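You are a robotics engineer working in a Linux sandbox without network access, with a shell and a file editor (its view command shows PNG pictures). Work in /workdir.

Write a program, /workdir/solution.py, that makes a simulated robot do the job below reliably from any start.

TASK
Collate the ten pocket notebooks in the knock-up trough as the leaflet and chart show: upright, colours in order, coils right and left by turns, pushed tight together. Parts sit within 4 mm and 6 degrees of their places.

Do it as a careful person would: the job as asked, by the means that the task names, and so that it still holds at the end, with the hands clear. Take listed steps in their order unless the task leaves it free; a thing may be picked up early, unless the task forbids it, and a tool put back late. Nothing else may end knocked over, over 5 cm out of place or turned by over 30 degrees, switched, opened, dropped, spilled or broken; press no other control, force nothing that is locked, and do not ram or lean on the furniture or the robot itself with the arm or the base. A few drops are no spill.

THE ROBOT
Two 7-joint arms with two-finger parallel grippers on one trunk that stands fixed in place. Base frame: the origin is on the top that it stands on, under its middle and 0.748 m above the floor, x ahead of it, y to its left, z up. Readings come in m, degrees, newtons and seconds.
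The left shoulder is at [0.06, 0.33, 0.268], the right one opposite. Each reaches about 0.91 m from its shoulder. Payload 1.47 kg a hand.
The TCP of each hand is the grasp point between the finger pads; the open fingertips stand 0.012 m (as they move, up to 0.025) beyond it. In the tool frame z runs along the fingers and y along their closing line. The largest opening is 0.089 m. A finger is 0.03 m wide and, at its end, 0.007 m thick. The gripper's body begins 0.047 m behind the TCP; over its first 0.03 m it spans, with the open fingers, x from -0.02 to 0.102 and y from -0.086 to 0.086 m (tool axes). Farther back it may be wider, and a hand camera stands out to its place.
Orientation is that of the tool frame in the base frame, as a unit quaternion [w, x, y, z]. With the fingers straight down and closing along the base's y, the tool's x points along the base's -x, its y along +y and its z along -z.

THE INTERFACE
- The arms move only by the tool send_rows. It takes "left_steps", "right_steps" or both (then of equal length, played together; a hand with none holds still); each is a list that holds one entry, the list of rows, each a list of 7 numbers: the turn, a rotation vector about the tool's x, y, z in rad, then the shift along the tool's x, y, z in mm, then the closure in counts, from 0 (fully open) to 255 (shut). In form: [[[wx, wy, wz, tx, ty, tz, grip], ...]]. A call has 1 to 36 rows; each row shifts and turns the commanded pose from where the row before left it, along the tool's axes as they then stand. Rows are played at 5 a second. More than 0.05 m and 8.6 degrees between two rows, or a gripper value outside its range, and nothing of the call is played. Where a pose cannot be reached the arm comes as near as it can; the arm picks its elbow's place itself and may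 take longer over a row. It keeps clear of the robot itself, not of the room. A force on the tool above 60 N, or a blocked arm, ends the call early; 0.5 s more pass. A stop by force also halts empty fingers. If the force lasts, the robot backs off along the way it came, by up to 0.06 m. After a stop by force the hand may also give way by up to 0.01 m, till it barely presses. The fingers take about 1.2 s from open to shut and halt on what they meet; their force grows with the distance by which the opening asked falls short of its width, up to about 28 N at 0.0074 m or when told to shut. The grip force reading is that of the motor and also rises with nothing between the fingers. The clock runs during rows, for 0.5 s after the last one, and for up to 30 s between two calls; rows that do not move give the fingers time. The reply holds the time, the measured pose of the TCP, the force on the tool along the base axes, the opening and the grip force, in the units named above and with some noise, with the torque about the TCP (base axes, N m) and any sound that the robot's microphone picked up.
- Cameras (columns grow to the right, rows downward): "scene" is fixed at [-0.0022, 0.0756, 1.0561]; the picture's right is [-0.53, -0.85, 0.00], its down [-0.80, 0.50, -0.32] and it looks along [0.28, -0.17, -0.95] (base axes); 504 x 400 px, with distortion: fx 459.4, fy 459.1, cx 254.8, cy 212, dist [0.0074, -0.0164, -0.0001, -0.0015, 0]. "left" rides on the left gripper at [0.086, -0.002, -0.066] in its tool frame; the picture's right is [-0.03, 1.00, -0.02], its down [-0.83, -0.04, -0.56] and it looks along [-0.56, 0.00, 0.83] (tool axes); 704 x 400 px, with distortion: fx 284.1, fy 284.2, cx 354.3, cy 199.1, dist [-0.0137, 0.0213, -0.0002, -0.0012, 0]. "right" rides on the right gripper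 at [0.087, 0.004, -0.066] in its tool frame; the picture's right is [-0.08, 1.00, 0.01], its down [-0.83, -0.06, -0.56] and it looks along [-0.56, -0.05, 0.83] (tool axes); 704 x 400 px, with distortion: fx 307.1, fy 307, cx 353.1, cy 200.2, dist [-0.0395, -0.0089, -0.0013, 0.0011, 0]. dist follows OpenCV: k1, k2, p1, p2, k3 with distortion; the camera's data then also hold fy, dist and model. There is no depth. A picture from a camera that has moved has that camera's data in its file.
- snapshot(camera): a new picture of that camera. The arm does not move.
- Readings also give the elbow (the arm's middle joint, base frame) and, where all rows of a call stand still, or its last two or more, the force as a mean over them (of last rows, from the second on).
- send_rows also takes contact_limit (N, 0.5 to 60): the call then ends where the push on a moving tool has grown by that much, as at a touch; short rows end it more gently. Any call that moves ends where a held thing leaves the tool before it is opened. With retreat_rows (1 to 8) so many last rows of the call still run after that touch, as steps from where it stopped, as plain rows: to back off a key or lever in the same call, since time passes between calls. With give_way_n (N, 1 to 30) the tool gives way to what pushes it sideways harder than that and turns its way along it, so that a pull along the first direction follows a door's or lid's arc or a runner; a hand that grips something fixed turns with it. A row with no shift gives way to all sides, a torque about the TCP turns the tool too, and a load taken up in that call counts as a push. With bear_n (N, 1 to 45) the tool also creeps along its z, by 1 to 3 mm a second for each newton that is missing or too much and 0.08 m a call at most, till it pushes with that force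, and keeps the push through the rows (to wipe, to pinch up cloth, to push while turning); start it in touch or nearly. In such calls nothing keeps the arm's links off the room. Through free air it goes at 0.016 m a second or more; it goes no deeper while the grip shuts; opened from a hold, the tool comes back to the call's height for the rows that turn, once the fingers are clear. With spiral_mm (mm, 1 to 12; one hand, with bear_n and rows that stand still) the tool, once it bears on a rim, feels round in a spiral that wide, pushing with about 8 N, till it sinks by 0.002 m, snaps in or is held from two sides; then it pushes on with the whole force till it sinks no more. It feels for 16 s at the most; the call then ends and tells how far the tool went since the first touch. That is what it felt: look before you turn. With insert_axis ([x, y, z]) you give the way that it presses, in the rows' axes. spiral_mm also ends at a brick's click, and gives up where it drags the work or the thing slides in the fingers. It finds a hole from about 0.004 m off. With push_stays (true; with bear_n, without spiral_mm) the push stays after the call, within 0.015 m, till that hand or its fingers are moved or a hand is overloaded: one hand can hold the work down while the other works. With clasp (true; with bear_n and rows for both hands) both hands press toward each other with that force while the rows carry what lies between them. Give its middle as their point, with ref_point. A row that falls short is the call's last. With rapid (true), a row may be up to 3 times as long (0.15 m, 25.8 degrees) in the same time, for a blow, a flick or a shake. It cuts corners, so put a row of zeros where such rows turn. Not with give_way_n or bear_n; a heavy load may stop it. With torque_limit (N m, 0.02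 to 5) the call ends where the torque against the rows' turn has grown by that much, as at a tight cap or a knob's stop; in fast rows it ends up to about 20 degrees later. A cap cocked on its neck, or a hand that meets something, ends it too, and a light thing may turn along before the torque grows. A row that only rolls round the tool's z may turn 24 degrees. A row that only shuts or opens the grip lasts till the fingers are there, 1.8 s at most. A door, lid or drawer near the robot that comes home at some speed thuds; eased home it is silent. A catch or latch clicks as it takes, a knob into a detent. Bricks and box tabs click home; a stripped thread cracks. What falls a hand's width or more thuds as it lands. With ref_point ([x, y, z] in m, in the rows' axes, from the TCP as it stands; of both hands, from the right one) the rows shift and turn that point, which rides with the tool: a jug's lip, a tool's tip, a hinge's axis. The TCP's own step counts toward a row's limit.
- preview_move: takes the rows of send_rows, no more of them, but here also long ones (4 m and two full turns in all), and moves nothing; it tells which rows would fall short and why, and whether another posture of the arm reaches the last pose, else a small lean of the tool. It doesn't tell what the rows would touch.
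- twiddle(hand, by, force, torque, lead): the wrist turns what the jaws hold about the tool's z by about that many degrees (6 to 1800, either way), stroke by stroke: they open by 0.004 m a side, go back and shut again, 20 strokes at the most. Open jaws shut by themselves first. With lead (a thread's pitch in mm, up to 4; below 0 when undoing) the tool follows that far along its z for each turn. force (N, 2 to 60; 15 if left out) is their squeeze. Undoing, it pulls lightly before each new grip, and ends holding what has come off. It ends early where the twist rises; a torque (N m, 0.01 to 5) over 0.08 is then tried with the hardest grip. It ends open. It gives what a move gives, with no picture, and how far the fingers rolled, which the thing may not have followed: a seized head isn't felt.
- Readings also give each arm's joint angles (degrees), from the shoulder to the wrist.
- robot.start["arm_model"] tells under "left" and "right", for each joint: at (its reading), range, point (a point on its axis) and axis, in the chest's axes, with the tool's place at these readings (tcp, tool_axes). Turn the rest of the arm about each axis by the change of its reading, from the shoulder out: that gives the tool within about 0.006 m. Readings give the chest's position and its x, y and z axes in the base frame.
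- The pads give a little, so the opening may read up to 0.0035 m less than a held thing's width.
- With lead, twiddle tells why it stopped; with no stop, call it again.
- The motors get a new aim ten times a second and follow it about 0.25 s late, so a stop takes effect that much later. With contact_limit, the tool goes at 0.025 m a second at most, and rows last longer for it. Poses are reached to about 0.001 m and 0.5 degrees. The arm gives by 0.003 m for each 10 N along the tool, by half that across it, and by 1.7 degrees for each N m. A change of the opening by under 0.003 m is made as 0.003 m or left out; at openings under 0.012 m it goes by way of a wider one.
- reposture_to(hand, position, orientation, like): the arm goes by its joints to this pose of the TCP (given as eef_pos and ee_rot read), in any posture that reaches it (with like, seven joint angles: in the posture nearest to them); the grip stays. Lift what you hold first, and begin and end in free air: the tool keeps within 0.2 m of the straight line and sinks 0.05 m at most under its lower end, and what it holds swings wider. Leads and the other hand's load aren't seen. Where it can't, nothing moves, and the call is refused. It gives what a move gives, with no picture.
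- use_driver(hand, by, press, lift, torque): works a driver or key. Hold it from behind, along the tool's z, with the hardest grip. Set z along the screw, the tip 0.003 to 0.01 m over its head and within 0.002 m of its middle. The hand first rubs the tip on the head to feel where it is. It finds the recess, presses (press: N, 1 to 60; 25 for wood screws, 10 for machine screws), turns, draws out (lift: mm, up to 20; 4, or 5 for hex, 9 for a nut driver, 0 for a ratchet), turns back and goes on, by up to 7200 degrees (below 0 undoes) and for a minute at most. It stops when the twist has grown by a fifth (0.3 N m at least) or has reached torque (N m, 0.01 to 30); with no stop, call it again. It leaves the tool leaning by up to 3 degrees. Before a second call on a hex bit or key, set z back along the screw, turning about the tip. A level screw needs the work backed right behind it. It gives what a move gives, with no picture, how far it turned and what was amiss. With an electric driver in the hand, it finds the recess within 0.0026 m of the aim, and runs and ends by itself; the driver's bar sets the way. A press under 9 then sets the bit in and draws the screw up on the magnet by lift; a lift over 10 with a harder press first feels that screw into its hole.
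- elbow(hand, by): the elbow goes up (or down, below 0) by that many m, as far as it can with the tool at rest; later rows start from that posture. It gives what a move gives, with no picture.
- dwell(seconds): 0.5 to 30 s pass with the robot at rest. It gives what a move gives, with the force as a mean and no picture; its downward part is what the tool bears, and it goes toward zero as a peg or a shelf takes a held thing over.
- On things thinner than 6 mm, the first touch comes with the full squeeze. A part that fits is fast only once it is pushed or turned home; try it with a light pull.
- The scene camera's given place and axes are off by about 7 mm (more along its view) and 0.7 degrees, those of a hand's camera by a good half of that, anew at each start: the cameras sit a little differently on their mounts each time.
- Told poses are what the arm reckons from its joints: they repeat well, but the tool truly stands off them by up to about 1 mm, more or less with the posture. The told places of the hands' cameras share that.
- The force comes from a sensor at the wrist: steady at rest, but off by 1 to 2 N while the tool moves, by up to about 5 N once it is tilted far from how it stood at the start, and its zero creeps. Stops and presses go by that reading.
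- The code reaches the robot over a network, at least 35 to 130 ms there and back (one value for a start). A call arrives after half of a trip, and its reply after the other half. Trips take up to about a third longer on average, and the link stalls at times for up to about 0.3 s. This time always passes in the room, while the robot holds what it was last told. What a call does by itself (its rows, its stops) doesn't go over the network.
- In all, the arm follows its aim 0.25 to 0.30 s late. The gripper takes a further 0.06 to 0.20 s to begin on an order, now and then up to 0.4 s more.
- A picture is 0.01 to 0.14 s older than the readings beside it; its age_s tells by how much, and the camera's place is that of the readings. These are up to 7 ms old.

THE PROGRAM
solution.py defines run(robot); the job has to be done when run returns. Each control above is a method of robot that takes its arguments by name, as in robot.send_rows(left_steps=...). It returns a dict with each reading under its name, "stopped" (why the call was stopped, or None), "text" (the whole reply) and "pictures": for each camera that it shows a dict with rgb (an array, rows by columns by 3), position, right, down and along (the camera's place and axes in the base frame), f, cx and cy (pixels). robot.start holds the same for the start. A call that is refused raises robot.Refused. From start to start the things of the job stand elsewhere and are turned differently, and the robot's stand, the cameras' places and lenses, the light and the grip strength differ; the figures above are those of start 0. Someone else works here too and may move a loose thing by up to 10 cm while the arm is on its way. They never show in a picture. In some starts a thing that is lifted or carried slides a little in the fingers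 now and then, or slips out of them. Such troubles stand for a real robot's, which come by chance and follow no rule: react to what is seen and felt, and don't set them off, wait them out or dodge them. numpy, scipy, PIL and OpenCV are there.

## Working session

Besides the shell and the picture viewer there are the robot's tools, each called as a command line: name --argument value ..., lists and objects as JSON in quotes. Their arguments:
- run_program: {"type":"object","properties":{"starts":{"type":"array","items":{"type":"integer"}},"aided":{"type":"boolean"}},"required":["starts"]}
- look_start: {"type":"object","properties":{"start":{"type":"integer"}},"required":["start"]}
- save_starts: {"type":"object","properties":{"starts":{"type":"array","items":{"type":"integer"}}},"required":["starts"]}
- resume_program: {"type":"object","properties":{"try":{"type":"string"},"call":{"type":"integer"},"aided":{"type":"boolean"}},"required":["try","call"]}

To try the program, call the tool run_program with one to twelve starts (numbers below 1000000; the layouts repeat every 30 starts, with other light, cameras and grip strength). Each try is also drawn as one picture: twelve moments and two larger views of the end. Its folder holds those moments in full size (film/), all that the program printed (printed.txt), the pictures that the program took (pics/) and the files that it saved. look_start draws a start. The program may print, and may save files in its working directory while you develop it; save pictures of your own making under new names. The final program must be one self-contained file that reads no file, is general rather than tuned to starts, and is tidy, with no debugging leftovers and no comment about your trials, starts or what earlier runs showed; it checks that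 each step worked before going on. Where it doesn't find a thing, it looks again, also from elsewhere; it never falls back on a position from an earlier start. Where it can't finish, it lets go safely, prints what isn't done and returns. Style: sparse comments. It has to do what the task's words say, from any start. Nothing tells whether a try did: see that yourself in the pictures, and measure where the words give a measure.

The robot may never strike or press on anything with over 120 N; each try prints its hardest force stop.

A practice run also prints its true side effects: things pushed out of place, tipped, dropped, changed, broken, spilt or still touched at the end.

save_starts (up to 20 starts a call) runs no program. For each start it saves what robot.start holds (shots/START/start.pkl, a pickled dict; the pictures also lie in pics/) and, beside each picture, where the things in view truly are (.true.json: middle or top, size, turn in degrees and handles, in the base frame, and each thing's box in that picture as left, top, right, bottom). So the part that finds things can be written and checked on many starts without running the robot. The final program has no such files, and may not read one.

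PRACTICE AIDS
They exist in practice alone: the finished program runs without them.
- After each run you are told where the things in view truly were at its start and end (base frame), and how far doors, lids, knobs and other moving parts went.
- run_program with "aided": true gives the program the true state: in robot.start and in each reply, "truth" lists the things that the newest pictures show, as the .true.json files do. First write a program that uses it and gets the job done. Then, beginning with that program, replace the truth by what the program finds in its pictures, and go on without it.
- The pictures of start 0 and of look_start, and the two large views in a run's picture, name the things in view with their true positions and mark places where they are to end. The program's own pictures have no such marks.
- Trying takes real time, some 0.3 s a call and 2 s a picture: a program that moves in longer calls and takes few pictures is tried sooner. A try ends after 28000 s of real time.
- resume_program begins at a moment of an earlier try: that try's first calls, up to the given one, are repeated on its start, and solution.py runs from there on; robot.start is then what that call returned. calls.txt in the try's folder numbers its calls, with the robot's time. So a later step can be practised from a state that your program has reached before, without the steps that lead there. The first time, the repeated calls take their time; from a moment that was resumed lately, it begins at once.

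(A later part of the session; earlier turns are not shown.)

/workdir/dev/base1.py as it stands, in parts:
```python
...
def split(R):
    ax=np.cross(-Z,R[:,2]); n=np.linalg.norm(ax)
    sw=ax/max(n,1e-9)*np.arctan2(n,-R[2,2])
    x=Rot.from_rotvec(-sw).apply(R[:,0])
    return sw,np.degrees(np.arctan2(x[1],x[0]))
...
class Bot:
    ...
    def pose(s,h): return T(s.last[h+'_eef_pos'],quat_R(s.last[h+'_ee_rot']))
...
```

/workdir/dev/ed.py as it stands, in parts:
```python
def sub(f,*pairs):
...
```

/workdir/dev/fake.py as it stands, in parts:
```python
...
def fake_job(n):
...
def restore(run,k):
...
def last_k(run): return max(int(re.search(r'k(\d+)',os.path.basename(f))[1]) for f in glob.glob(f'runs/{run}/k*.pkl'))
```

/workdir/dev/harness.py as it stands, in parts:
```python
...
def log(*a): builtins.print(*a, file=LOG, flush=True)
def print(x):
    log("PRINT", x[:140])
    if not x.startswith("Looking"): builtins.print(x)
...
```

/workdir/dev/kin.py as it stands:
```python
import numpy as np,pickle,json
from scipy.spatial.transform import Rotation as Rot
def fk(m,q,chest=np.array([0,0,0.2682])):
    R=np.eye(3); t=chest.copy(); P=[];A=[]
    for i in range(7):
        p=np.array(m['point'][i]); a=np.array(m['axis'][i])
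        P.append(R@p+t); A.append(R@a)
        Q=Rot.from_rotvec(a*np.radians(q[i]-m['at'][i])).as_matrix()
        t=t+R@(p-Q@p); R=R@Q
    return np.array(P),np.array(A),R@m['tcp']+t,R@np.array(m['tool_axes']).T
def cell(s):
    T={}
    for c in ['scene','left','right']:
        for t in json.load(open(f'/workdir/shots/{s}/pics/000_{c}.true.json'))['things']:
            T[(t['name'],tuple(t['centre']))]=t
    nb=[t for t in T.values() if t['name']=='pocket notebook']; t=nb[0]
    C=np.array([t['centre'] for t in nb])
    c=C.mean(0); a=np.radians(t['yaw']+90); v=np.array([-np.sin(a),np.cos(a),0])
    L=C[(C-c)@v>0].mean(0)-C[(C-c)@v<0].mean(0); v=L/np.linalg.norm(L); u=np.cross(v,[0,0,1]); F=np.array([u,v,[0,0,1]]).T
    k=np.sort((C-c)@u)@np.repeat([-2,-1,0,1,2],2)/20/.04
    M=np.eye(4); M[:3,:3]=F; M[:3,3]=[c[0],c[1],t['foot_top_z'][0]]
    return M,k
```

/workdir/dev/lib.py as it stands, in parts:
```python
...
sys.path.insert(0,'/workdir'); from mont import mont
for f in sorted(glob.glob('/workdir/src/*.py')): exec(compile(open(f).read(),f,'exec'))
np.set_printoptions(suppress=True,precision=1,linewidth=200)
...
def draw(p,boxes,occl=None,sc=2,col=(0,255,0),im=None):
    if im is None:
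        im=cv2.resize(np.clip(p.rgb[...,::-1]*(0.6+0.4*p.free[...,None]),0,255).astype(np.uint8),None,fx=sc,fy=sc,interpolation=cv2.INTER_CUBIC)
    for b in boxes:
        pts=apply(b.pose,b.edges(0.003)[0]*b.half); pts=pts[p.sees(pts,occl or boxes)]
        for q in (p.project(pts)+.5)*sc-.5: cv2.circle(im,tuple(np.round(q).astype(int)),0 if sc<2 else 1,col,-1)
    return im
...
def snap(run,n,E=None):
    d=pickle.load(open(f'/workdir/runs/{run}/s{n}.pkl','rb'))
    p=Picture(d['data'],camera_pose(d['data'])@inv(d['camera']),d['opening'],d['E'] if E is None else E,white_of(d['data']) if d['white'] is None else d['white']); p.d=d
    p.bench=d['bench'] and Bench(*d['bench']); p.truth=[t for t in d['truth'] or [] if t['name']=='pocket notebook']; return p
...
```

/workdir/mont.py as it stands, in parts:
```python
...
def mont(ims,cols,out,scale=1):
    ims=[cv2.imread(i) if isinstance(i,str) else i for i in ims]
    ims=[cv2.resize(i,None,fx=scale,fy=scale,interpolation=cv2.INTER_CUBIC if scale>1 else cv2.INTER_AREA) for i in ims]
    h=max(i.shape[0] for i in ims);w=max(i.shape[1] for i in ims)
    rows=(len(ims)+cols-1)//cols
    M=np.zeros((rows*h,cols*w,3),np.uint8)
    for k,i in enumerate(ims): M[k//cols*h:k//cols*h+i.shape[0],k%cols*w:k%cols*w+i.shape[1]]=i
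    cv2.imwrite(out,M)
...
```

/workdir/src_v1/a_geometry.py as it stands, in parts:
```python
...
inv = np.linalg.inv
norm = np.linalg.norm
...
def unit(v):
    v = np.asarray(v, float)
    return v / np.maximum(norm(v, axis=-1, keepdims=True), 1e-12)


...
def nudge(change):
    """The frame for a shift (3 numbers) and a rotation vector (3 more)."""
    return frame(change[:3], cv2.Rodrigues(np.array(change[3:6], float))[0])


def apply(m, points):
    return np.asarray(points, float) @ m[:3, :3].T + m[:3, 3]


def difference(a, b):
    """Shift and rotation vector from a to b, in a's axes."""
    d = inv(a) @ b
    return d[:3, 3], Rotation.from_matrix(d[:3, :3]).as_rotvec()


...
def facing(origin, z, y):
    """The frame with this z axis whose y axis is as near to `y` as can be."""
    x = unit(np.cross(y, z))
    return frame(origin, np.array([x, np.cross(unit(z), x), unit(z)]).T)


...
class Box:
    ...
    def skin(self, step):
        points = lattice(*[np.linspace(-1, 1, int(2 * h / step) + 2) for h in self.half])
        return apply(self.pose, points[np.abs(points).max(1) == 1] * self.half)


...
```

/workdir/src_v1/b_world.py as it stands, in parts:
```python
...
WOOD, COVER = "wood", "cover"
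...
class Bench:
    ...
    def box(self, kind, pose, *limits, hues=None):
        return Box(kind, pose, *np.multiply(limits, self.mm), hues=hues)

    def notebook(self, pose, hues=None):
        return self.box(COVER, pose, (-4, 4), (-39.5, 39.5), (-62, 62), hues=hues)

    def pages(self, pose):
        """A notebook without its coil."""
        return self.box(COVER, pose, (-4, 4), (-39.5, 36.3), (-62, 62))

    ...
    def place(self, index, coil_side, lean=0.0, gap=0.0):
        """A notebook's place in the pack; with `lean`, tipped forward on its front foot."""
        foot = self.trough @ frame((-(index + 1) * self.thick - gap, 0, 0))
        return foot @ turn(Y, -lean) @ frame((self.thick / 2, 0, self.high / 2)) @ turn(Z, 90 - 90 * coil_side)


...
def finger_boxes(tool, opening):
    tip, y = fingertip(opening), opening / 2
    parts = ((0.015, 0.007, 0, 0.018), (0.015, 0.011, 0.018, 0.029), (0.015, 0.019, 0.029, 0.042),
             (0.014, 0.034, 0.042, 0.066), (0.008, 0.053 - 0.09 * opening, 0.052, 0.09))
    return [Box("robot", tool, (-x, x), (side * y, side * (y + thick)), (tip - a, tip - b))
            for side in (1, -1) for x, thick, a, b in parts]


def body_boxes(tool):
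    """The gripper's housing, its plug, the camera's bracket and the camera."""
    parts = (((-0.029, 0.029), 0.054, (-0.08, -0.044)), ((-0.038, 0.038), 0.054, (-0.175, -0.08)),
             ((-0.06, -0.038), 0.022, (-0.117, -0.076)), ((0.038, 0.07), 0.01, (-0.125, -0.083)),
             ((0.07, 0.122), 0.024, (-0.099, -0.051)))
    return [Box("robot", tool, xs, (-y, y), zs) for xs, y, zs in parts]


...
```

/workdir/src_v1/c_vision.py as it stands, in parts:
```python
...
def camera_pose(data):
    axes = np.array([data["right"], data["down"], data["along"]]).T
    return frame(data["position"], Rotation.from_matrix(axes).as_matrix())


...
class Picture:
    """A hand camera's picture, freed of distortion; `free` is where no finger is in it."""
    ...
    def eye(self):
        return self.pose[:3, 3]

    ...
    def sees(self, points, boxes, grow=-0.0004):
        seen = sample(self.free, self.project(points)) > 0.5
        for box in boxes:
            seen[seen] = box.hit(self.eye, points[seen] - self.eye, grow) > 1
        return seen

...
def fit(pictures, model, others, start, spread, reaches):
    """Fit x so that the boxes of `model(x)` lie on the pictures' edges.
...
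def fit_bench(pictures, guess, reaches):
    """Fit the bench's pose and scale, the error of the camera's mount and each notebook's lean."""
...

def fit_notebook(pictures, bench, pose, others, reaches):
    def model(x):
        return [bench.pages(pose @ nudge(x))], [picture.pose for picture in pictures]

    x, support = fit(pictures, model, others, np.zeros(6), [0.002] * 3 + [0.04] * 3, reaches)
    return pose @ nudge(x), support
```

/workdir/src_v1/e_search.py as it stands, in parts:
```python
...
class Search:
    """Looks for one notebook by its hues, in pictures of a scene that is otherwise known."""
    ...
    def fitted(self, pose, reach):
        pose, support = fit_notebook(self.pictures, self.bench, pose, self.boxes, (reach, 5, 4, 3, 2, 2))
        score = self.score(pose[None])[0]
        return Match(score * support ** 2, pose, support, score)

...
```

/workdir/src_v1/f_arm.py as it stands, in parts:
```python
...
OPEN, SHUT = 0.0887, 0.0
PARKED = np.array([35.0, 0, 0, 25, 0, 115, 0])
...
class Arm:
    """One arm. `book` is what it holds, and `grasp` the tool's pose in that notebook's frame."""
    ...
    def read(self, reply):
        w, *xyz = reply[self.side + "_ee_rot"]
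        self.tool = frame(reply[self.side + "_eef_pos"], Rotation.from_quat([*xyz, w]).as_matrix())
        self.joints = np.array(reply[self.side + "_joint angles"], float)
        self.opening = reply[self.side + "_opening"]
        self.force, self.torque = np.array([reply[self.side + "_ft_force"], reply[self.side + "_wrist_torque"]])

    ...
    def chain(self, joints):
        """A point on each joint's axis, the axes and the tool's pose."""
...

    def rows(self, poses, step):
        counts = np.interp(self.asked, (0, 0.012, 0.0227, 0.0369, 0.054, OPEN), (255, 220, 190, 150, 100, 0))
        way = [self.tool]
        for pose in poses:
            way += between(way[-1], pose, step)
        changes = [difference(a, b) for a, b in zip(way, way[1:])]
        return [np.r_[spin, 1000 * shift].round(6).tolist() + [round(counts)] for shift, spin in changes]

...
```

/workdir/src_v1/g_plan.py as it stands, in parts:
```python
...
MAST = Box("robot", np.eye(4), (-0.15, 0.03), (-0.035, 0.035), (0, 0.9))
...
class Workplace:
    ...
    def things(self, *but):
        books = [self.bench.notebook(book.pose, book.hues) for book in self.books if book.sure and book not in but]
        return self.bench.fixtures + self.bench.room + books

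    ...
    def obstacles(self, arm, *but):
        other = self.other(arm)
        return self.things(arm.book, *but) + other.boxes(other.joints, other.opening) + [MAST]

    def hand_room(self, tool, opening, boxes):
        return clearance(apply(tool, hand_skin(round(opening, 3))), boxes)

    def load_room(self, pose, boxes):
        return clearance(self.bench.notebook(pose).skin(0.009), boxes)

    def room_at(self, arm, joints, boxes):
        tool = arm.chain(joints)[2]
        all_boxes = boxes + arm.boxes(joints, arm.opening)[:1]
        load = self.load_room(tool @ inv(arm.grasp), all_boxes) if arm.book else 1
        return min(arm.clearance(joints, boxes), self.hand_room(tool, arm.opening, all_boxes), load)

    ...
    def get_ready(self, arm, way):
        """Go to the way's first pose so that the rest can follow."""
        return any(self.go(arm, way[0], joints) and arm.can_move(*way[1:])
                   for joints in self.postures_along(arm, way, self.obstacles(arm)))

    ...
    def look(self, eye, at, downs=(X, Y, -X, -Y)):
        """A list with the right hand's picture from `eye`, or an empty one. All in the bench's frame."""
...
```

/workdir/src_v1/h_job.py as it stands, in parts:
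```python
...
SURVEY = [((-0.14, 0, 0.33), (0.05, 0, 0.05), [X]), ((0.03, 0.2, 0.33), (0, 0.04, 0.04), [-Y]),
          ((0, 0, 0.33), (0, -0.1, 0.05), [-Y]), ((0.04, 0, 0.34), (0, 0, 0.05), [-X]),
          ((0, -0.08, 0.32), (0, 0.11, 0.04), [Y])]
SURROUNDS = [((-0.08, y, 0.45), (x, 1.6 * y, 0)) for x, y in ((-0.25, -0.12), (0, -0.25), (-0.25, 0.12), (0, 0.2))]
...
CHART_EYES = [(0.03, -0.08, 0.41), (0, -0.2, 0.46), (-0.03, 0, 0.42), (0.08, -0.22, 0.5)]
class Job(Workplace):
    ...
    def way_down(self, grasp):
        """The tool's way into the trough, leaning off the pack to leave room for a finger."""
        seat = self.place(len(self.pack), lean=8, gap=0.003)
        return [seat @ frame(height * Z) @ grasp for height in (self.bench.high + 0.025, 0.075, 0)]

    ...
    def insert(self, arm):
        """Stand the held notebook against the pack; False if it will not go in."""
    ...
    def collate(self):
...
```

View /tmp/a.png

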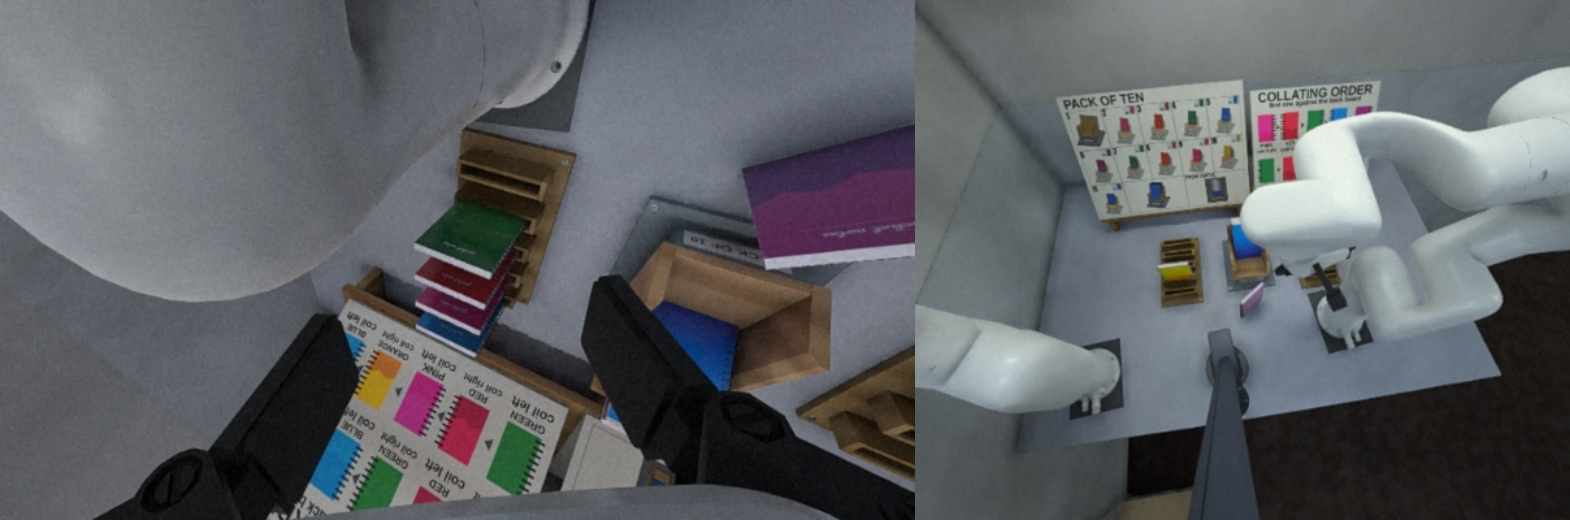

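```bash
cd /workdir && cat > dev/t22.py <<'EOF'
from lib import *
import json
class R: pass
r=R(); r.start=pickle.load(open('runs/029_start132/start.pkl','rb'))
A={s:Arm(r,s) for s in ('left','right')}
def caps(arm,q):
    p,ax,T=arm.chain(q); s=p[0]; y=ax[1]; u=unit(p[2]-s)
    return [(s*(1,1,0),s,0.05),(s-0.025*y,s+0.08*y,0.055),(s+0.08*y,s+0.08*y+0.07*u,0.055),(s+0.08*y+0.07*u,s+0.19*u,0.055)]
def over(d,arms):
    im=cv2.resize(np.asarray(d['rgb'])[...,::-1].copy(),None,fx=2,fy=2); C=camera_pose(d)
    K=np.array([[d['f'],0,d['cx']],[0,d.get('fy',d['f']),d['cy']],[0,0,1.]])
    sph=unit(np.random.default_rng(0).normal(size=(600,3)))
    for arm,q in arms:
        m=np.zeros(im.shape[:2],np.uint8)
        for a,b,rad in caps(arm,q):
            P=apply(inv(C),np.vstack([a+rad*sph,b+rad*sph]))
            if P[:,2].min()<0.02: continue
            uv=(P[:,:2]/P[:,2:])*[K[0,0],K[1,1]]+K[:2,2]
            cv2.fillConvexPoly(m,cv2.convexHull((uv*2).astype(np.int32)),1)
        cv2.drawContours(im,cv2.findContours(m,cv2.RETR_LIST,cv2.CHAIN_APPROX_NONE)[0],-1,(0,0,255),1)
    return im
def load(f):
    d=json.load(open(f[:-3]+'json')); d['rgb']=cv2.imread(f)[...,::-1]; return d
qL=np.array([32,0,3,26,0,115,0.])
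a=over(load(sorted(glob.glob('runs/031_start132/pics/*_right.png'))[-1]),[(A['left'],qL)])[:,700:]
b=over(load(sorted(glob.glob('runs/030_start132/pics/*_scene.png'))[-1]),[(A['left'],qL),(A['right'],np.array([104,-70,-28,146,-24,130,5.]))])[:,500:]
s,pics=pickle.load(open('runs/032_start132/p.pkl','rb'))
c=over(pics[1],[(A['right'],np.array(s['right_joint angles']))])[:,500:]
cv2.imwrite('/tmp/a.png',np.hstack([a,b,c]))
EOF
python3 dev/t22.py
```

```text
(no output)
```

View /tmp/a.png

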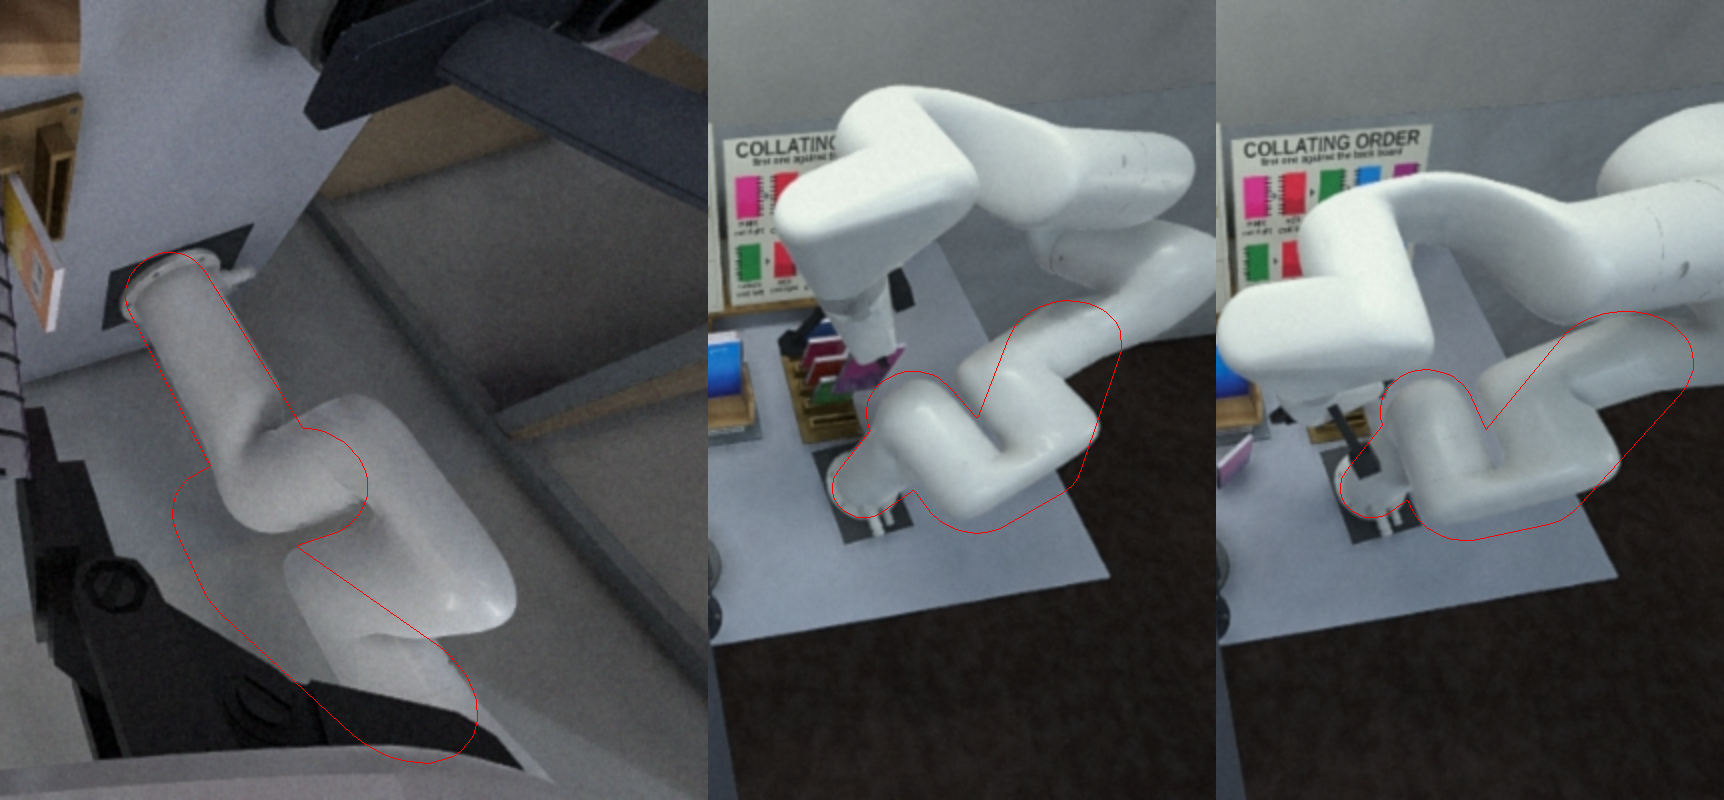

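```bash
cd /workdir && cat dev/t5.py; cat dev/ed.py; grep -n 'boxes(\|limbs(' src/*.py
```

```text
from fake import *
from multiprocessing import Pool
class S:
    def __init__(s,*a): pass
    def find(s,p): return p,True
lib.Search=S
def one(n):
    LOGS.clear(); t=time.time(); r,j=fake_job(n)
    v=[len(j.look(*x)) for x in SURVEY+SURROUNDS]+[len(j.look(CHART_EYES[0],(0.27,-0.225,0.215),[Z]))]
    pt=j.push_tight; j.push_tight=lambda:pt() or True; ho=j.hand_over; j.hand_over=lambda a:(LOGS.append(('grip','H',0)),ho(a))[1]
    sw=r.reposture_to; hi=[]
    def rp(hand,position,**k):
        if getattr(j,hand).book: hi.append(position[2])
        return sw(hand,position,**k)
    r.reposture_to=rp
    try: j.collate(); j.withdraw(); e=''
    except (Stuck,AssertionError) as x: e=str(x)+str(len(j.pack))
    return f"{n} {''.join(map(str,v))} {' '.join(l[1][0]+str(l[2]).rstrip('0.') for l in LOGS if l[0]=='grip')} {[l[1] for l in LOGS if l[0]=='push']} {len(hi)} {max(hi):.2f} {round(r.t)} cpu {round(time.time()-t)} {e}"
with Pool(2) as p:
    for x in p.imap(one,[int(a) for a in sys.argv[1:]] or range(30)): print(x)
def sub(f,*pairs):
    import glob
    f=glob.glob('/workdir/src/'+f+'_*.py')[0] if len(f)==1 else f
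    s=open(f).read()
    for a,b in zip(pairs[::2],pairs[1::2]):
        if isinstance(a,tuple):
            i=s.index(a[0]); j=s.index(a[1],i+1) if a[1] else len(s); s=s[:i]+b+s[j:]
        else:
            assert a in s,(f,a); s=s.replace(a,b)
    open(f,'w').write(s)
src/a_geometry.py:109:def on_boxes(boxes, owner, spots):
src/b_world.py:67:def finger_boxes(tool, opening):
src/b_world.py:75:def body_boxes(tool):
src/b_world.py:86:    return np.vstack([box.skin(0.008) for box in finger_boxes(np.eye(4), opening)]
src/b_world.py:87:                     + [box.skin(0.014) for box in body_boxes(np.eye(4))])
src/c_vision.py:55:        for box in finger_boxes(tool, opening):
src/c_vision.py:101:        seen = self.sees(on_boxes(targets, owner, spots), boxes)
src/c_vision.py:103:        at = self.project(on_boxes(targets, owner, spots))
src/c_vision.py:104:        along = unit(self.project(on_boxes(targets, owner, spots + 0.01 * directions)) - at)
src/c_vision.py:142:            return np.sum(edges.across * np.vstack([p.project(on_boxes(boxes, e.owner, e.spots), camera)
src/f_arm.py:79:    def limbs(self, joints):
src/f_arm.py:86:    def boxes(self, joints, opening):
src/f_arm.py:88:                 for a, b, radius in self.limbs(joints)]
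src/f_arm.py:90:        return boxes + body_boxes(tool) + finger_boxes(tool, opening)
src/f_arm.py:94:        limbs = self.limbs(joints)[1:]
src/g_plan.py:64:        return [MAST] + [arm.boxes(PARKED, OPEN)[0] for arm in (self.right, self.left)]
src/g_plan.py:68:        return self.things(arm.book, *but) + other.boxes(other.joints, other.opening) + [MAST]
src/g_plan.py:78:        all_boxes = boxes + arm.boxes(joints, arm.opening)[:1]
src/h_job.py:304:        hand, boxes = finger_boxes(giver.grasp, giver.opening) + body_boxes(giver.grasp), self.things(book) + [MAST]
src/h_job.py:312:                               if self.reaches(taker, way_in, boxes + giver.boxes(joints, giver.opening))), None)
```

```bash
cd /workdir && cat dev/fake.py | head -60; python3 - <<'EOF'
import sys; sys.path.insert(0,'/workdir/dev')
from ed import sub
sub('/workdir/dev/t5.py',
"""        if getattr(j,hand).book: hi.append(position[2])
""","""        a=getattr(j,hand)
        if a.book: hi.append(position[2])
        for q in np.linspace(a.joints,k['like'],20):
            p,ax,T=a.chain(q); s=p[0]; y=ax[1]*ax[0,2]; u=unit(p[2]-s)
            bx=[Box('r',facing(c,d-c,X+Y/99),(0,0),(0,0),(0,norm(d-c)),.055) for c,d in ((s-.01*y,s+.07*y),(s+.07*y,s+.07*y+.12*u),(s+.12*u,p[2]))]
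            lo[0]=min(lo[0],j.hand_room(T,a.opening,bx))
            if a.book: lo[1]=min(lo[1],j.load_room(T@inv(a.grasp),bx))
""","hi=[]","hi=[]; lo=[1,1]","{round(r.t)} cpu","{round(r.t)} room {lo[0]*1000:.0f} {lo[1]*1000:.0f} cpu")
EOF
timeout 570 python3 dev/t5.py
```

```text
import lib
from lib import *
import kin,time
LOGS=[]
lib.log=lambda *a:LOGS.append(a)
HUES=dict(P=(333,336),R=(355,356),G=(135,135),B=(208,205),U=(320,285),O=(50,32))
class Fake:
    class Refused(Exception): pass
    def __init__(s,n):
        s.start=pickle.load(open(f'shots/{n}/start.pkl','rb')); s.st=dict(s.start); s.A={h:Arm(s,h) for h in ('left','right')}; s.t=0; s.swings=[]; s.width=0.008
    def put(s,h,T,q,stopped=None):
        x=Rotation.from_matrix(T[:3,:3]).as_quat(); s.st.update({h+'_eef_pos':T[:3,3],h+'_ee_rot':[x[3],*x[:3]],h+'_joint angles':q,'stopped':stopped}); return dict(s.st)
    def reposture_to(s,hand,position,orientation,like):
        q0=np.array(s.st[hand+'_joint angles']); s.t+=np.abs(like-q0).max()/48+.7; s.swings.append((hand,q0,np.array(like)))
        return s.put(hand,frame(position,Rotation.from_quat([*orientation[1:],orientation[0]]).as_matrix()),like)
    def preview_move(s,**k): return {'text':'every row is in reach'}
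    def dwell(s,**k): return dict(s.st,stopped=None)
    def send_rows(s,left_steps=None,right_steps=None,**k):
        h='left' if left_steps else 'right'; T=tool_of(s.st,h); q=s.st[h+'_joint angles']
        for r in (left_steps or right_steps)[0]:
            T=T@nudge([*np.array(r[3:6])/1000,*r[:3]]); s.t+=.2
        q=s.A[h].solve(T,q); assert q is not None,'rows out of reach'
        s.st[h+'_opening']=s.width if r[6]==255 else float(np.interp(r[6],(0,100,150,190,220,255),(OPEN,.054,.0369,.0227,.012,0)))
        return s.put(h,T,q)
def fake_job(n):
    r=Fake(n); j=Job(r); C,s=kin.cell(n); j.snapshot=lambda:None
    g=j.grip
    def grip(arm,book,grasp,way): r.width=grasp.width; LOGS.append(('grip',arm.side,round(grasp.cost,1))); return g(arm,book,grasp,way)
    j.grip=grip
    j.park(j.left); e,a=OVERVIEWS[0]; T=facing(e,np.subtract(a,e),X)@inv(j.right.camera); j.right.swing(T,next(j.right.postures(T)))
    j.bench=Bench(C,s); j.grasps=grasps_for(j.bench)
    j.books=[Notebook(j.bench.slot(i,1.6),np.array(HUES[c],float)) for i,c in enumerate('BOPRGUGRPB')]
    j.chart=[Entry(np.array(HUES[c],float),1 if i%2 else -1) for i,c in enumerate('PRGBUGRPOB')]
    return r,j
def restore(run,k):
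    d=pickle.load(open(f'runs/{run}/k{k}.pkl','rb')); r=Fake.__new__(Fake)
    r.start=pickle.load(open(f'runs/{run}/start.pkl','rb')); r.st=dict(r.start); r.A={h:Arm(r,h) for h in ('left','right')}; r.t=0; r.swings=[]; r.width=.008
    j=Job(r); j.snapshot=lambda:None; j.bench=Bench(*d['bench']); j.grasps=grasps_for(j.bench); j.chart=[Entry(*e) for e in d['chart']]
    for (P,h,s),S in zip(d['books'],d['slots']): b=Notebook(S,h); b.pose=P; b.sure=s; j.books.append(b)
    j.pack=[j.books[i] for i in d['pack']]
    for a,q,(i,g,asked,o) in zip((j.right,j.left),d['joints'],d['held']):
        r.st[a.side+'_opening']=o; a.read(r.put(a.side,a.chain(q)[2],q)); a.book=None if i is None else j.books[i]; a.grasp=g; a.asked=asked
    g=j.grip
    def grip(arm,book,grasp,way): r.width=grasp.width; LOGS.append(('grip',arm.side,round(grasp.cost,1))); return g(arm,book,grasp,way)
    j.grip=grip
    return j
def last_k(run): return max(int(re.search(r'k(\d+)',os.path.basename(f))[1]) for f in glob.glob(f'runs/{run}/k*.pkl'))
0 1111111111 r r r [] 3 0.30 86 room -13 50 cpu 7 rows out of reach3
1 1111111111 r r r r r r r r r r [40] 10 0.29 191 room 50 50 cpu 6 
2 1111111111 r r r l r0.3 r r r r r [40] 10 0.30 199 room 50 50 cpu 28 
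3 1111111111 r r r r r0.3 r r r r r [40] 10 0.33 182 room 50 50 cpu 13 
4 1111111001 r r r r r0.3 r r r r r [40] 10 0.32 175 room 50 50 cpu 11 
5 1111111111 r r r r r r r r r r [40] 10 0.31 191 room 50 50 cpu 8 
6 1111111111 r r r r r0.3 r0.3 r r r r [40] 10 0.32 197 room 50 50 cpu 20 
7 1111111111 r r r r r r r r r r [40] 10 0.32 177 room 50 50 cpu 6 
8 1111111111 r r r r r1.7 r0.3 r r r r [40] 12 0.76 217 room 7 48 cpu 10 
9 1111111111 r r r r0.3 r r r r r0.3 r [40] 10 0.34 185 room 50 50 cpu 10 
10 1111111111 r r r r r0.3 r0.3 r r r r [40] 10 0.32 205 room 50 50 cpu 9 
11 1111111111 r r r r r r r r r r [40] 10 0.30 182 room 50 50 cpu 6 
12 1111111111 r r r r r1.7 r1.3 r0.3 r r r [40] 10 0.32 225 room 13 39 cpu 16 
13 1111111111 r r r r r0.3 r r r r r [40] 10 0.34 195 room 50 50 cpu 18 
14 1111111111 r0.3 r0.3 r l0.3 r r r r r0.3 r [40] 10 0.32 201 room 40 50 cpu 14 
15 1111111111 r r r r r r r r r r [40] 10 0.30 182 room 50 50 cpu 6 
16 1111111101 r r r r0.3 r r r r r0.3 r [40] 10 0.31 180 room 50 50 cpu 6 
17 1111111111 r r r r0.3 r r r r r r [40] 10 0.33 185 room 50 50 cpu 8 
18 1111111111 r r r r0.3 r0.3 r r r r0.3 r [40] 10 0.32 184 room 50 50 cpu 14 
19 1111111111 r r r r r r r r r r [40] 10 0.31 199 room 50 50 cpu 5 
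20 1111111111 r r r r0.3 r r r r r0.3 r [40] 10 0.33 187 room 50 50 cpu 12 
21 1111111111 r r r r r r r r r r [40] 10 0.30 175 room 50 50 cpu 6 
22 1111111111 r r r r r r r r r r [40] 10 0.30 192 room 50 50 cpu 6 
23 1111111111 r r r r r0.3 r r r r r [40] 10 0.34 196 room 50 50 cpu 15 
24 1111111111 r r r r r0.3 r r r r r [40] 10 0.33 199 room 50 50 cpu 8 
25 1111111101 r r0.3 r l0.3 r r r r r0.3 r [40] 10 0.32 195 room 50 50 cpu 12 
26 1111111111 r r r r0.3 r r r r r0.3 r [40] 10 0.32 187 room 50 50 cpu 8 
27 1111111111 r r r r r r r r r r [40] 10 0.31 190 room -10 50 cpu 7 
28 1111111111 r r r r r r r r r r [40] 10 0.30 195 room 50 50 cpu 8 
29 1111111111 r r r r r r r r r r [40] 10 0.33 194 room 50 50 cpu 14 
```

```bash
cd /workdir && python3 - <<'EOF'
import sys; sys.path.insert(0,'/workdir/dev')
from ed import sub
sub('a',
"def on_boxes(","""def capsule(a, b, radius):
    return Box("robot", facing(a, b - a, X + Y / 99), (0, 0), (0, 0), (0, norm(b - a)), radius)


def on_boxes(""")
sub('f',
("    def limbs(self, joints):","    def rows("),
'''    def pillar(self):
        return capsule(self.points[0] * (1, 1, 0), self.points[0], 0.05)

    def shoulder(self, joints):
        """The shoulder's housing and the upper arm, which leaves it with a crank to the side."""
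        points, axes, _ = self.chain(joints)
        side, up = axes[1] * axes[0, 2], unit(points[2] - points[0])
        bends = points[0] + [-0.015 * side, 0.07 * side, 0.07 * side + 0.12 * up, 0.12 * up, 0.28 * up]
        return [capsule(a, b, 0.06) for a, b in zip(bends, bends[1:])]

    def limbs(self, joints):
        """Upper arm, forearm and wrist, each as two ends and a radius."""
        points, _, tool = self.chain(joints)
        shoulder, elbow, wrist = points[[0, 3, 5]]
        return [(shoulder, elbow, 0.08), (elbow, wrist, 0.065), (apply(tool, -0.25 * Z), apply(tool, -0.15 * Z), 0.05)]

    def boxes(self, joints, opening):
        tool = self.chain(joints)[2]
        return ([self.pillar()] + [capsule(*limb) for limb in self.limbs(joints)] + self.shoulder(joints)
                + body_boxes(tool) + finger_boxes(tool, opening))

    def clearance(self, joints, boxes):
        """How far the limbs stay from the boxes."""
        limbs = self.limbs(joints)
        balls = np.vstack([np.linspace(a, b, 7) for a, b, _ in limbs])
        return clearance(balls, boxes, np.repeat([r for *_, r in limbs], 7))

''')
sub('g',
"[MAST] + [arm.boxes(PARKED, OPEN)[0] for arm in (self.right, self.left)]","[MAST, self.right.pillar(), self.left.pillar()]",
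"boxes + arm.boxes(joints, arm.opening)[:1]","boxes + [arm.pillar()] + arm.shoulder(joints)")
sub('/workdir/dev/t5.py',"            if a.book: lo[1]","            if j.hand_room(T,a.opening,bx)<0 and not bad: bad.append((hand,a.joints.round(),np.round(k['like'])))\n            if a.book: lo[1]","lo=[1,1]","lo=[1,1]; bad=[]"," {e}\""," {e} {bad or ''}\"")
EOF
cat > dev/t23.py <<'EOF'
from fake import *
for run,k in (('029_start132',215),('026_start72',153)):
    j=restore(run,k); a=j.right; way=j.way_down(a.grasp); print(j.room_at(a,a.joints,j.obstacles(a)), j.get_ready(a,way))
    for h,q0,q1 in j.robot.swings:
        m=[(j.hand_room(a.chain(q)[2],a.opening,a.shoulder(q)),j.load_room(a.chain(q)[2]@inv(a.grasp),a.shoulder(q)+[a.pillar()])) for q in np.linspace(q0,q1,30)]
        print(q0.round(),q1.round(),np.min(m,0)*1000)
EOF
python3 dev/t23.py; python3 dev/t5.py 0 8 12 27 14
```

```text
0.0151235508639853 True
[104. -70. -28. 146. -24. 130.   5.] [130. -70. -28. 125. -14. 147.  30.] [15.1 14. ]
[130. -70. -28. 125. -14. 147.  30.] [ 35.   0.   0.  25.   0. 115.   0.] [50. 14.]
[ 35.   0.   0.  25.   0. 115.   0.] [ 12. -32.   0. 122.  32.  91. 111.] [50. 50.]
[ 12. -32.   0. 122.  32.  91. 111.] [ 14. -34.   0. 139.  33.  77. 105.] [50. 50.]
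0.015720308906883793 True
[104. -70. -28. 146. -24. 130.   6.] [128. -69. -28. 125. -15. 146.  29.] [15.7 17.4]
[128. -69. -28. 125. -15. 146.  29.] [ 35.   0.   0.  25.   0. 115.   0.] [50.  17.4]
[ 35.   0.   0.  25.   0. 115.   0.] [ 13. -32.   0. 122.  32.  91. 112.] [50. 50.]
[ 13. -32.   0. 122.  32.  91. 112.] [ 15. -34.   0. 139.  33.  77. 105.] [50. 50.]
0 1111111111 r r r [] 3 0.30 84 room 47 50 cpu 6 rows out of reach3 
8 1111111111 r r r r r1.7 r0.3 r r r r [40] 12 0.76 207 room 18 48 cpu 16  
12 1111111111 r r r r r1.7 r1.3 r0.3 r r r [40] 10 0.32 217 room 23 39 cpu 17  
27 1111111111 r r r r r r r r r r [40] 10 0.31 192 room 25 50 cpu 8  
14 1111111111 r0.3 r0.3 r l0.3 r r r r r0.3 r [40] 10 0.32 202 room 41 50 cpu 16  
```

```bash
cd /workdir && cat > dev/t24.py <<'EOF'
from fake import *
import json
run='029_start132'; k=last_k(run); d=pickle.load(open(f'runs/{run}/k{k}.pkl','rb')); j=restore(run,k)
book=j.pack[6]
for b in j.pack[7:]: b.pose=b.slot; b.sure=True
j.pack=j.pack[:6]; boxes=j.things(book)
def load(n):
    f=f'runs/028_start132/pics/{n}_right.'; x=json.load(open(f+'json')); x['rgb']=cv2.imread(f+'png')[...,::-1]
    return Picture(x,camera_pose(x)@inv(d['camera']),OPEN,d['E'],d['white'])
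P=[load(n) for n in (278,280,283,285,287,289,291,293,295,298,300,302)]
print(book.hues,[c.hues for c in j.chart[:2]])
exp=j.place(6)
for n in (1,4,9,12):
    S=Search(P[:n],j.bench,book.hues,boxes); m=S.fitted(exp,5); pose,seen=S.find(exp)
    print(n,'support %.2f score %.3f'%(m.support,m.score),difference(exp,m.pose)[0]*1000,'found',difference(exp,pose)[0]*1000,np.degrees(difference(exp,pose)[1]),seen)
for p in P:
    S=Search([p],j.bench,book.hues,boxes); m=S.fitted(exp,5); print('%.2f %.3f'%(m.support,m.score),end=' | ')
mont([draw(p,[j.bench.pages(exp)],boxes+[j.bench.pages(exp)],sc=2)[150:650,450:950] for p in P[:3]],3,'/tmp/a.png')
EOF
python3 dev/t24.py; cat > dev/t25.py <<'EOF'
from fake import *
import traceback
class S:
    def __init__(s,*a): pass
    def find(s,p): return p,True
lib.Search=S
r,j=fake_job(0)
[j.look(*x) for x in SURVEY+SURROUNDS]; j.look(CHART_EYES[0],(0.27,-0.225,0.215),[Z])
try: j.collate()
except AssertionError: print(traceback.format_exc()[-900:]); print(j.right.joints)
except Stuck as e: print(e)
EOF
python3 dev/t25.py
```

```text
[348.1 348.3] [array([327.7, 330.6], dtype=float32), array([348.1, 348.3], dtype=float32)]
1 support 0.97 score 1.917 [2.3 3.4 1.5] found [2.3 3.4 1.5] [-0.6 -0.7  0.6] True
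4 support 0.62 score 6.876 [-0.  -0.5 -0.5] found [-0.  -0.5 -0.5] [ 0.3 -1.6 -0.3] False
9 support 0.67 score 10.683 [ 0.2  1.  -0.2] found [ 0.2  1.  -0. ] [ 0.2 -1.6  0. ] True
12 support 0.81 score 16.271 [0.4 0.7 0.2] found [0.4 0.7 0.2] [ 0.3 -1.6 -0.2] True
0.97 1.917 | 0.96 1.534 | 0.95 1.361 | 1.00 2.283 | 0.92 1.567 | 1.00 0.157 | 0.93 0.739 | 1.00 0.488 | 0.98 0.861 | 0.96 1.622 | 0.97 1.373 | 1.00 2.525 | ()
    ~~~~~~~~~~^^
  File "/workdir/src/h_job.py", line 380, in fetch
    if (book.fell or not self.is_near(book, index, (0.02, 0.005, 0.0045), 20)) and self.pick(book):
                                                                                   ~~~~~~~~~^^^^^^
  File "/workdir/src/h_job.py", line 129, in pick
    self.park(self.other(arm))
    ~~~~~~~~~^^^^^^^^^^^^^^^^^
  File "/workdir/src/g_plan.py", line 141, in park
    arm.move(frame(max(0.3 - arm.tool[2, 3], 0) * Z) @ arm.tool)
    ~~~~~~~~^^^^^^^^^^^^^^^^^^^^^^^^^^^^^^^^^^^^^^^^^^^^^^^^^^^^
  File "/workdir/src/f_arm.py", line 135, in move
    reply = self.robot.send_rows(**{self.side + "_steps": [rows[i:i + 36]]}, **options)
  File "/workdir/dev/fake.py", line 22, in send_rows
    q=s.A[h].solve(T,q); assert q is not None,'rows out of reach'
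                                ^^^^^^^^^^^^^
AssertionError: rows out of reach

[  88.   -41.6    0.   167.   -43.8   73.9 -156.9]
```

View /tmp/a.png

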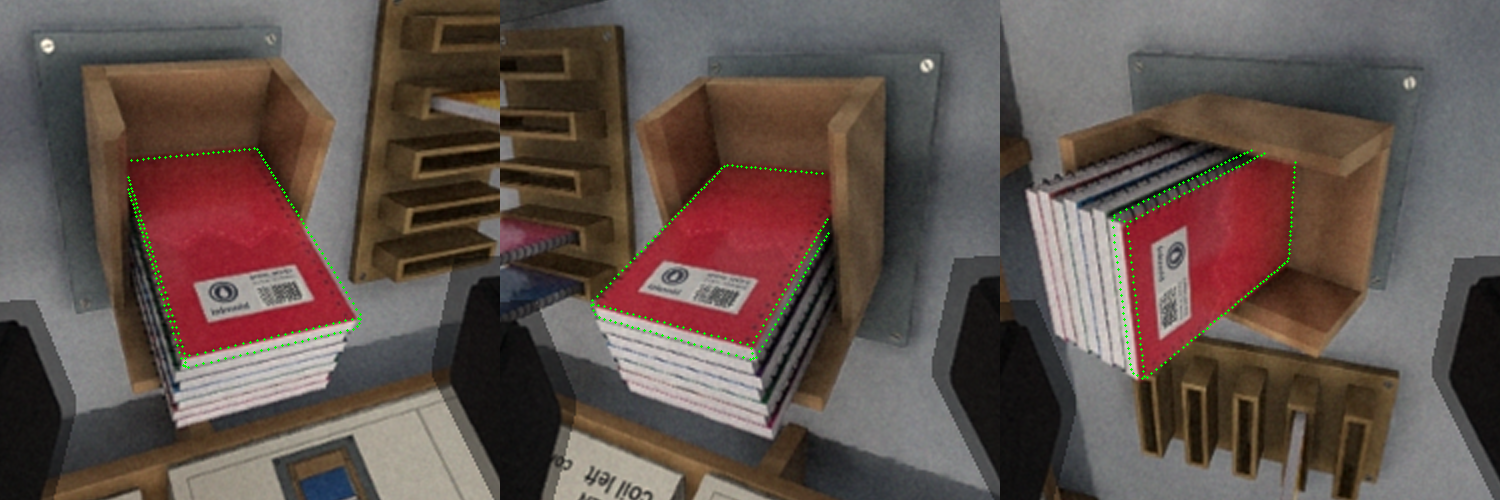

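```bash
cd /workdir && cat > dev/t26.py <<'EOF'
from fake import *
import json
run='029_start132'; k=last_k(run); d=pickle.load(open(f'runs/{run}/k{k}.pkl','rb')); j=restore(run,k)
def load(f):
    x=json.load(open(f[:-3]+'json')); x['rgb']=cv2.imread(f)[...,::-1]
    p=Picture(x,camera_pose(x)@inv(d['camera']),OPEN,d['E'],d['white']); p.age=x.get('age_s'); return p
sh=lambda E:np.r_[difference(np.eye(4),E)[0]*1000,np.degrees(difference(np.eye(4),E)[1])*10]
print('E',sh(d['E']),'scale',j.bench.scale)
for r in ('028_start132','029_start132'):
    fs=sorted(glob.glob(f'runs/{r}/pics/*_right.png'))
    P=[load(f) for f in fs[1:7]]
    B,E,leans,sup=fit_bench(P,j.bench,(12,8,6,4,4,3,2,2)); print(r,sh(E),sh(inv(j.bench.pose)@B.pose),round(B.scale,3),round(sup,2),[p.age for p in P])
    for f in fs[1:7]+fs[8:12]+fs[-6:]:
        p=load(f); c=p.pose.copy(); fx=j.bench.fixtures
        books=[j.bench.notebook(b.pose if f in fs[-6:] else b.slot) for b in j.books]
        x,s=fit([p],lambda x:(fx,[c@nudge([x[0],x[1],0,0,0,0])]),j.bench.room+books,np.zeros(2),[.005]*2,(6,4,3,2))
        print(f[-13:-10],x*1000,round(s,2),end=' | ')
    print()
EOF
python3 dev/t26.py
```

```text
E [ 5.6  7.5 -4.3 -1.3 -3.3 -1.2] scale 0.9931013670944577
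028_start132 [ 5.4  7.3 -3.9 -1.2 -2.7 -1.9] [ 0.1  0.  -0.5  0.   0.   0.8] 0.993 0.97 [0.114, 0.085, 0.1, 0.098, 0.106, 0.102]
005 [ 0.3 -0. ] 0.94 | 007 [-0.2 -0.2] 0.95 | 010 [0.3 0.2] 1.0 | 012 [-0.2 -1.2] 0.98 | 015 [0.1 0. ] 1.0 | 017 [0.1 0.3] 0.97 | 044 [0.1 0.4] 0.91 | 068 [0.4 0.3] 0.87 | 099 [0.3 0.4] 0.93 | 121 [0.4 0.3] 0.89 | 333 [-0.5  0.9] 0.8 | 335 [0.2 1.2] 0.8 | 337 [-0.4  0.3] 0.86 | 358 [ 0.1 -0.1] 0.86 | 377 [ 0.1 -0. ] 0.87 | 386 [-2.6 -0. ] 0.9 | 
029_start132 [ 5.6  7.5 -4.3 -1.3 -3.2 -1.2] [-0. -0.  0.  0.  0. -0.] 0.993 0.96 [0.114, 0.111, 0.094, 0.091, 0.089, 0.099]
005 [ 0.3 -0. ] 0.94 | 007 [-0.4 -0.3] 0.94 | 010 [0.3 0.1] 1.0 | 012 [ 0.  -1.1] 0.99 | 015 [-0.   0.1] 1.0 | 017 [0.1 0.4] 0.97 | 032 [1.2 0.5] 0.91 | 035 [0.1 1.2] 0.96 | 038 [ 0.9 -1.3] 0.92 | 055 [0.2 0.2] 0.99 | 649 [-2.7  0.3] 0.83 | 651 [2.2 1.2] 0.84 | 670 [-0.1  0.2] 0.83 | 690 [0.  0.3] 0.85 | 709 [0.  0.2] 0.87 | 718 [-2.8 -0.2] 0.91 | 
```

```bash
cd /workdir && python3 - <<'EOF'
import sys; sys.path.insert(0,'/workdir/dev')
from ed import sub
import glob
f=[f for f in glob.glob('/workdir/src/*.py') if 'def fit_notebook' in open(f).read()][0]
sub(f,"def fit_notebook(",'''def fit_camera(picture, bench, boxes):
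    """Correct the picture's pose by the fixtures in it, since the arm's own error changes with its posture."""
    def model(x):
        return bench.fixtures, [pose @ nudge(x)]

    pose, others = picture.pose, [box for box in boxes if box.kind != WOOD]
    if picture.sees(np.vstack([box.skin(1) for box in bench.fixtures]), boxes).sum() > 12:
        x, support = fit([picture], model, others, np.zeros(6), [0.0005] * 3 + [0.002] * 3, (6, 4, 3, 2))
        picture.pose = pose @ nudge(x) if support > 0.6 else pose


def fit_notebook(''')
EOF
cat > dev/t27.py <<'EOF'
from fake import *
from multiprocessing import Pool
def events(run):
    ev=[];cur=None
    for l in open(f'runs/{run}/log.txt'):
        if l.startswith('> locate'): cur=[]
        elif cur is not None and ' snap ' in l: cur.append(int(l.split()[-1]))
        elif l.startswith('< LOC') and cur: ev.append((run,cur)); cur=None
    return ev
def one(e):
    run,ns=e; out=[]
    for reg in (0,1):
        P=[snap(run,n) for n in ns[-6:]]; d=P[-1].d; B=P[-1].bench
        pose,h,_=next(b for b in d['books'] if not b[2]); boxes=B.fixtures+B.room+[B.notebook(p,h) for p,h,s in d['books'] if s]
        t=time.process_time()
        if reg: [fit_camera(p,B,boxes) for p in P]
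        t=(time.process_time()-t)/len(P)
        m=Search(P,B,h,boxes).fitted(pose,5)
        err=min([norm(m.pose[:3,3]-t['centre']) for t in P[-1].truth]+[1])*1000
        out+=[m.support,err]
    return run,ns[-1],len(ns),*out,t
if __name__=='__main__':
    ev=sum((events(r.split('/')[1]) for a in sys.argv[1:] for r in sorted(glob.glob(f'runs/{a}*'))),[])
    with Pool(2) as p: R=p.map(one,ev)
    A=np.array([r[2:] for r in R]); np.set_printoptions(precision=2)
    for name,m in (('single',A[:,0]==1),('multi',A[:,0]>1)):
        print(name,m.sum()); print(np.percentile(A[m,1:],[0,5,50,90,98,100],axis=0).T)
    for r in R:
        if r[6]>r[4]+1.2 or r[5]<r[3]-.08: print(r[:3],np.round(r[3:7],2))
EOF
timeout 570 python3 dev/t27.py 029 026 025
```

```text
Traceback (most recent call last):
  File "/workdir/dev/t27.py", line 25, in <module>
    A=np.array([r[2:] for r in R]); np.set_printoptions(precision=2)
                ~^^^^
TypeError: 'NoneType' object is not subscriptable
```

```bash
cd /workdir && python3 - <<'EOF'
import sys; sys.path.insert(0,'/workdir/dev')
from ed import sub
sub('/workdir/dev/t27.py',"        pose,h,_=next(","        if all(b[2] for b in d['books']): return None\n        pose,h,_=next(","R=p.map(one,ev)","R=[r for r in p.map(one,ev) if r]")
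EOF
grep -c fit_camera src/*.py; timeout 570 python3 dev/t27.py 029 026 025
```

```text
src/a_geometry.py:0
src/b_world.py:0
src/c_vision.py:1
src/d_read.py:0
src/e_search.py:0
src/f_arm.py:0
src/g_plan.py:0
src/h_job.py:0
single 179
[[0.72 0.83 0.98 1.   1.   1.  ]
 [0.12 0.48 1.22 2.58 3.86 4.86]
 [0.77 0.9  1.   1.   1.   1.  ]
 [0.14 0.47 1.23 2.81 3.72 4.53]
 [0.04 0.05 0.06 0.07 0.08 0.09]]
multi 103
[[ 0.57  0.67  0.97  1.    1.    1.  ]
 [ 0.23  0.46  1.18  2.51  8.41 10.87]
 [ 0.57  0.76  0.97  1.    1.    1.  ]
 [ 0.26  0.53  1.52  2.52  7.13 10.61]
 [ 0.03  0.04  0.05  0.06  0.07  0.07]]
('026_start27', 19, 1) [1.   1.58 0.92 0.38]
('026_start74', 22, 1) [0.91 0.79 0.9  2.37]
('025_start22', 9, 1) [1.   1.41 1.   3.16]
('025_start22', 59, 1) [0.82 0.81 0.97 2.11]
('025_start22', 85, 1) [0.82 0.9  0.93 3.44]
```

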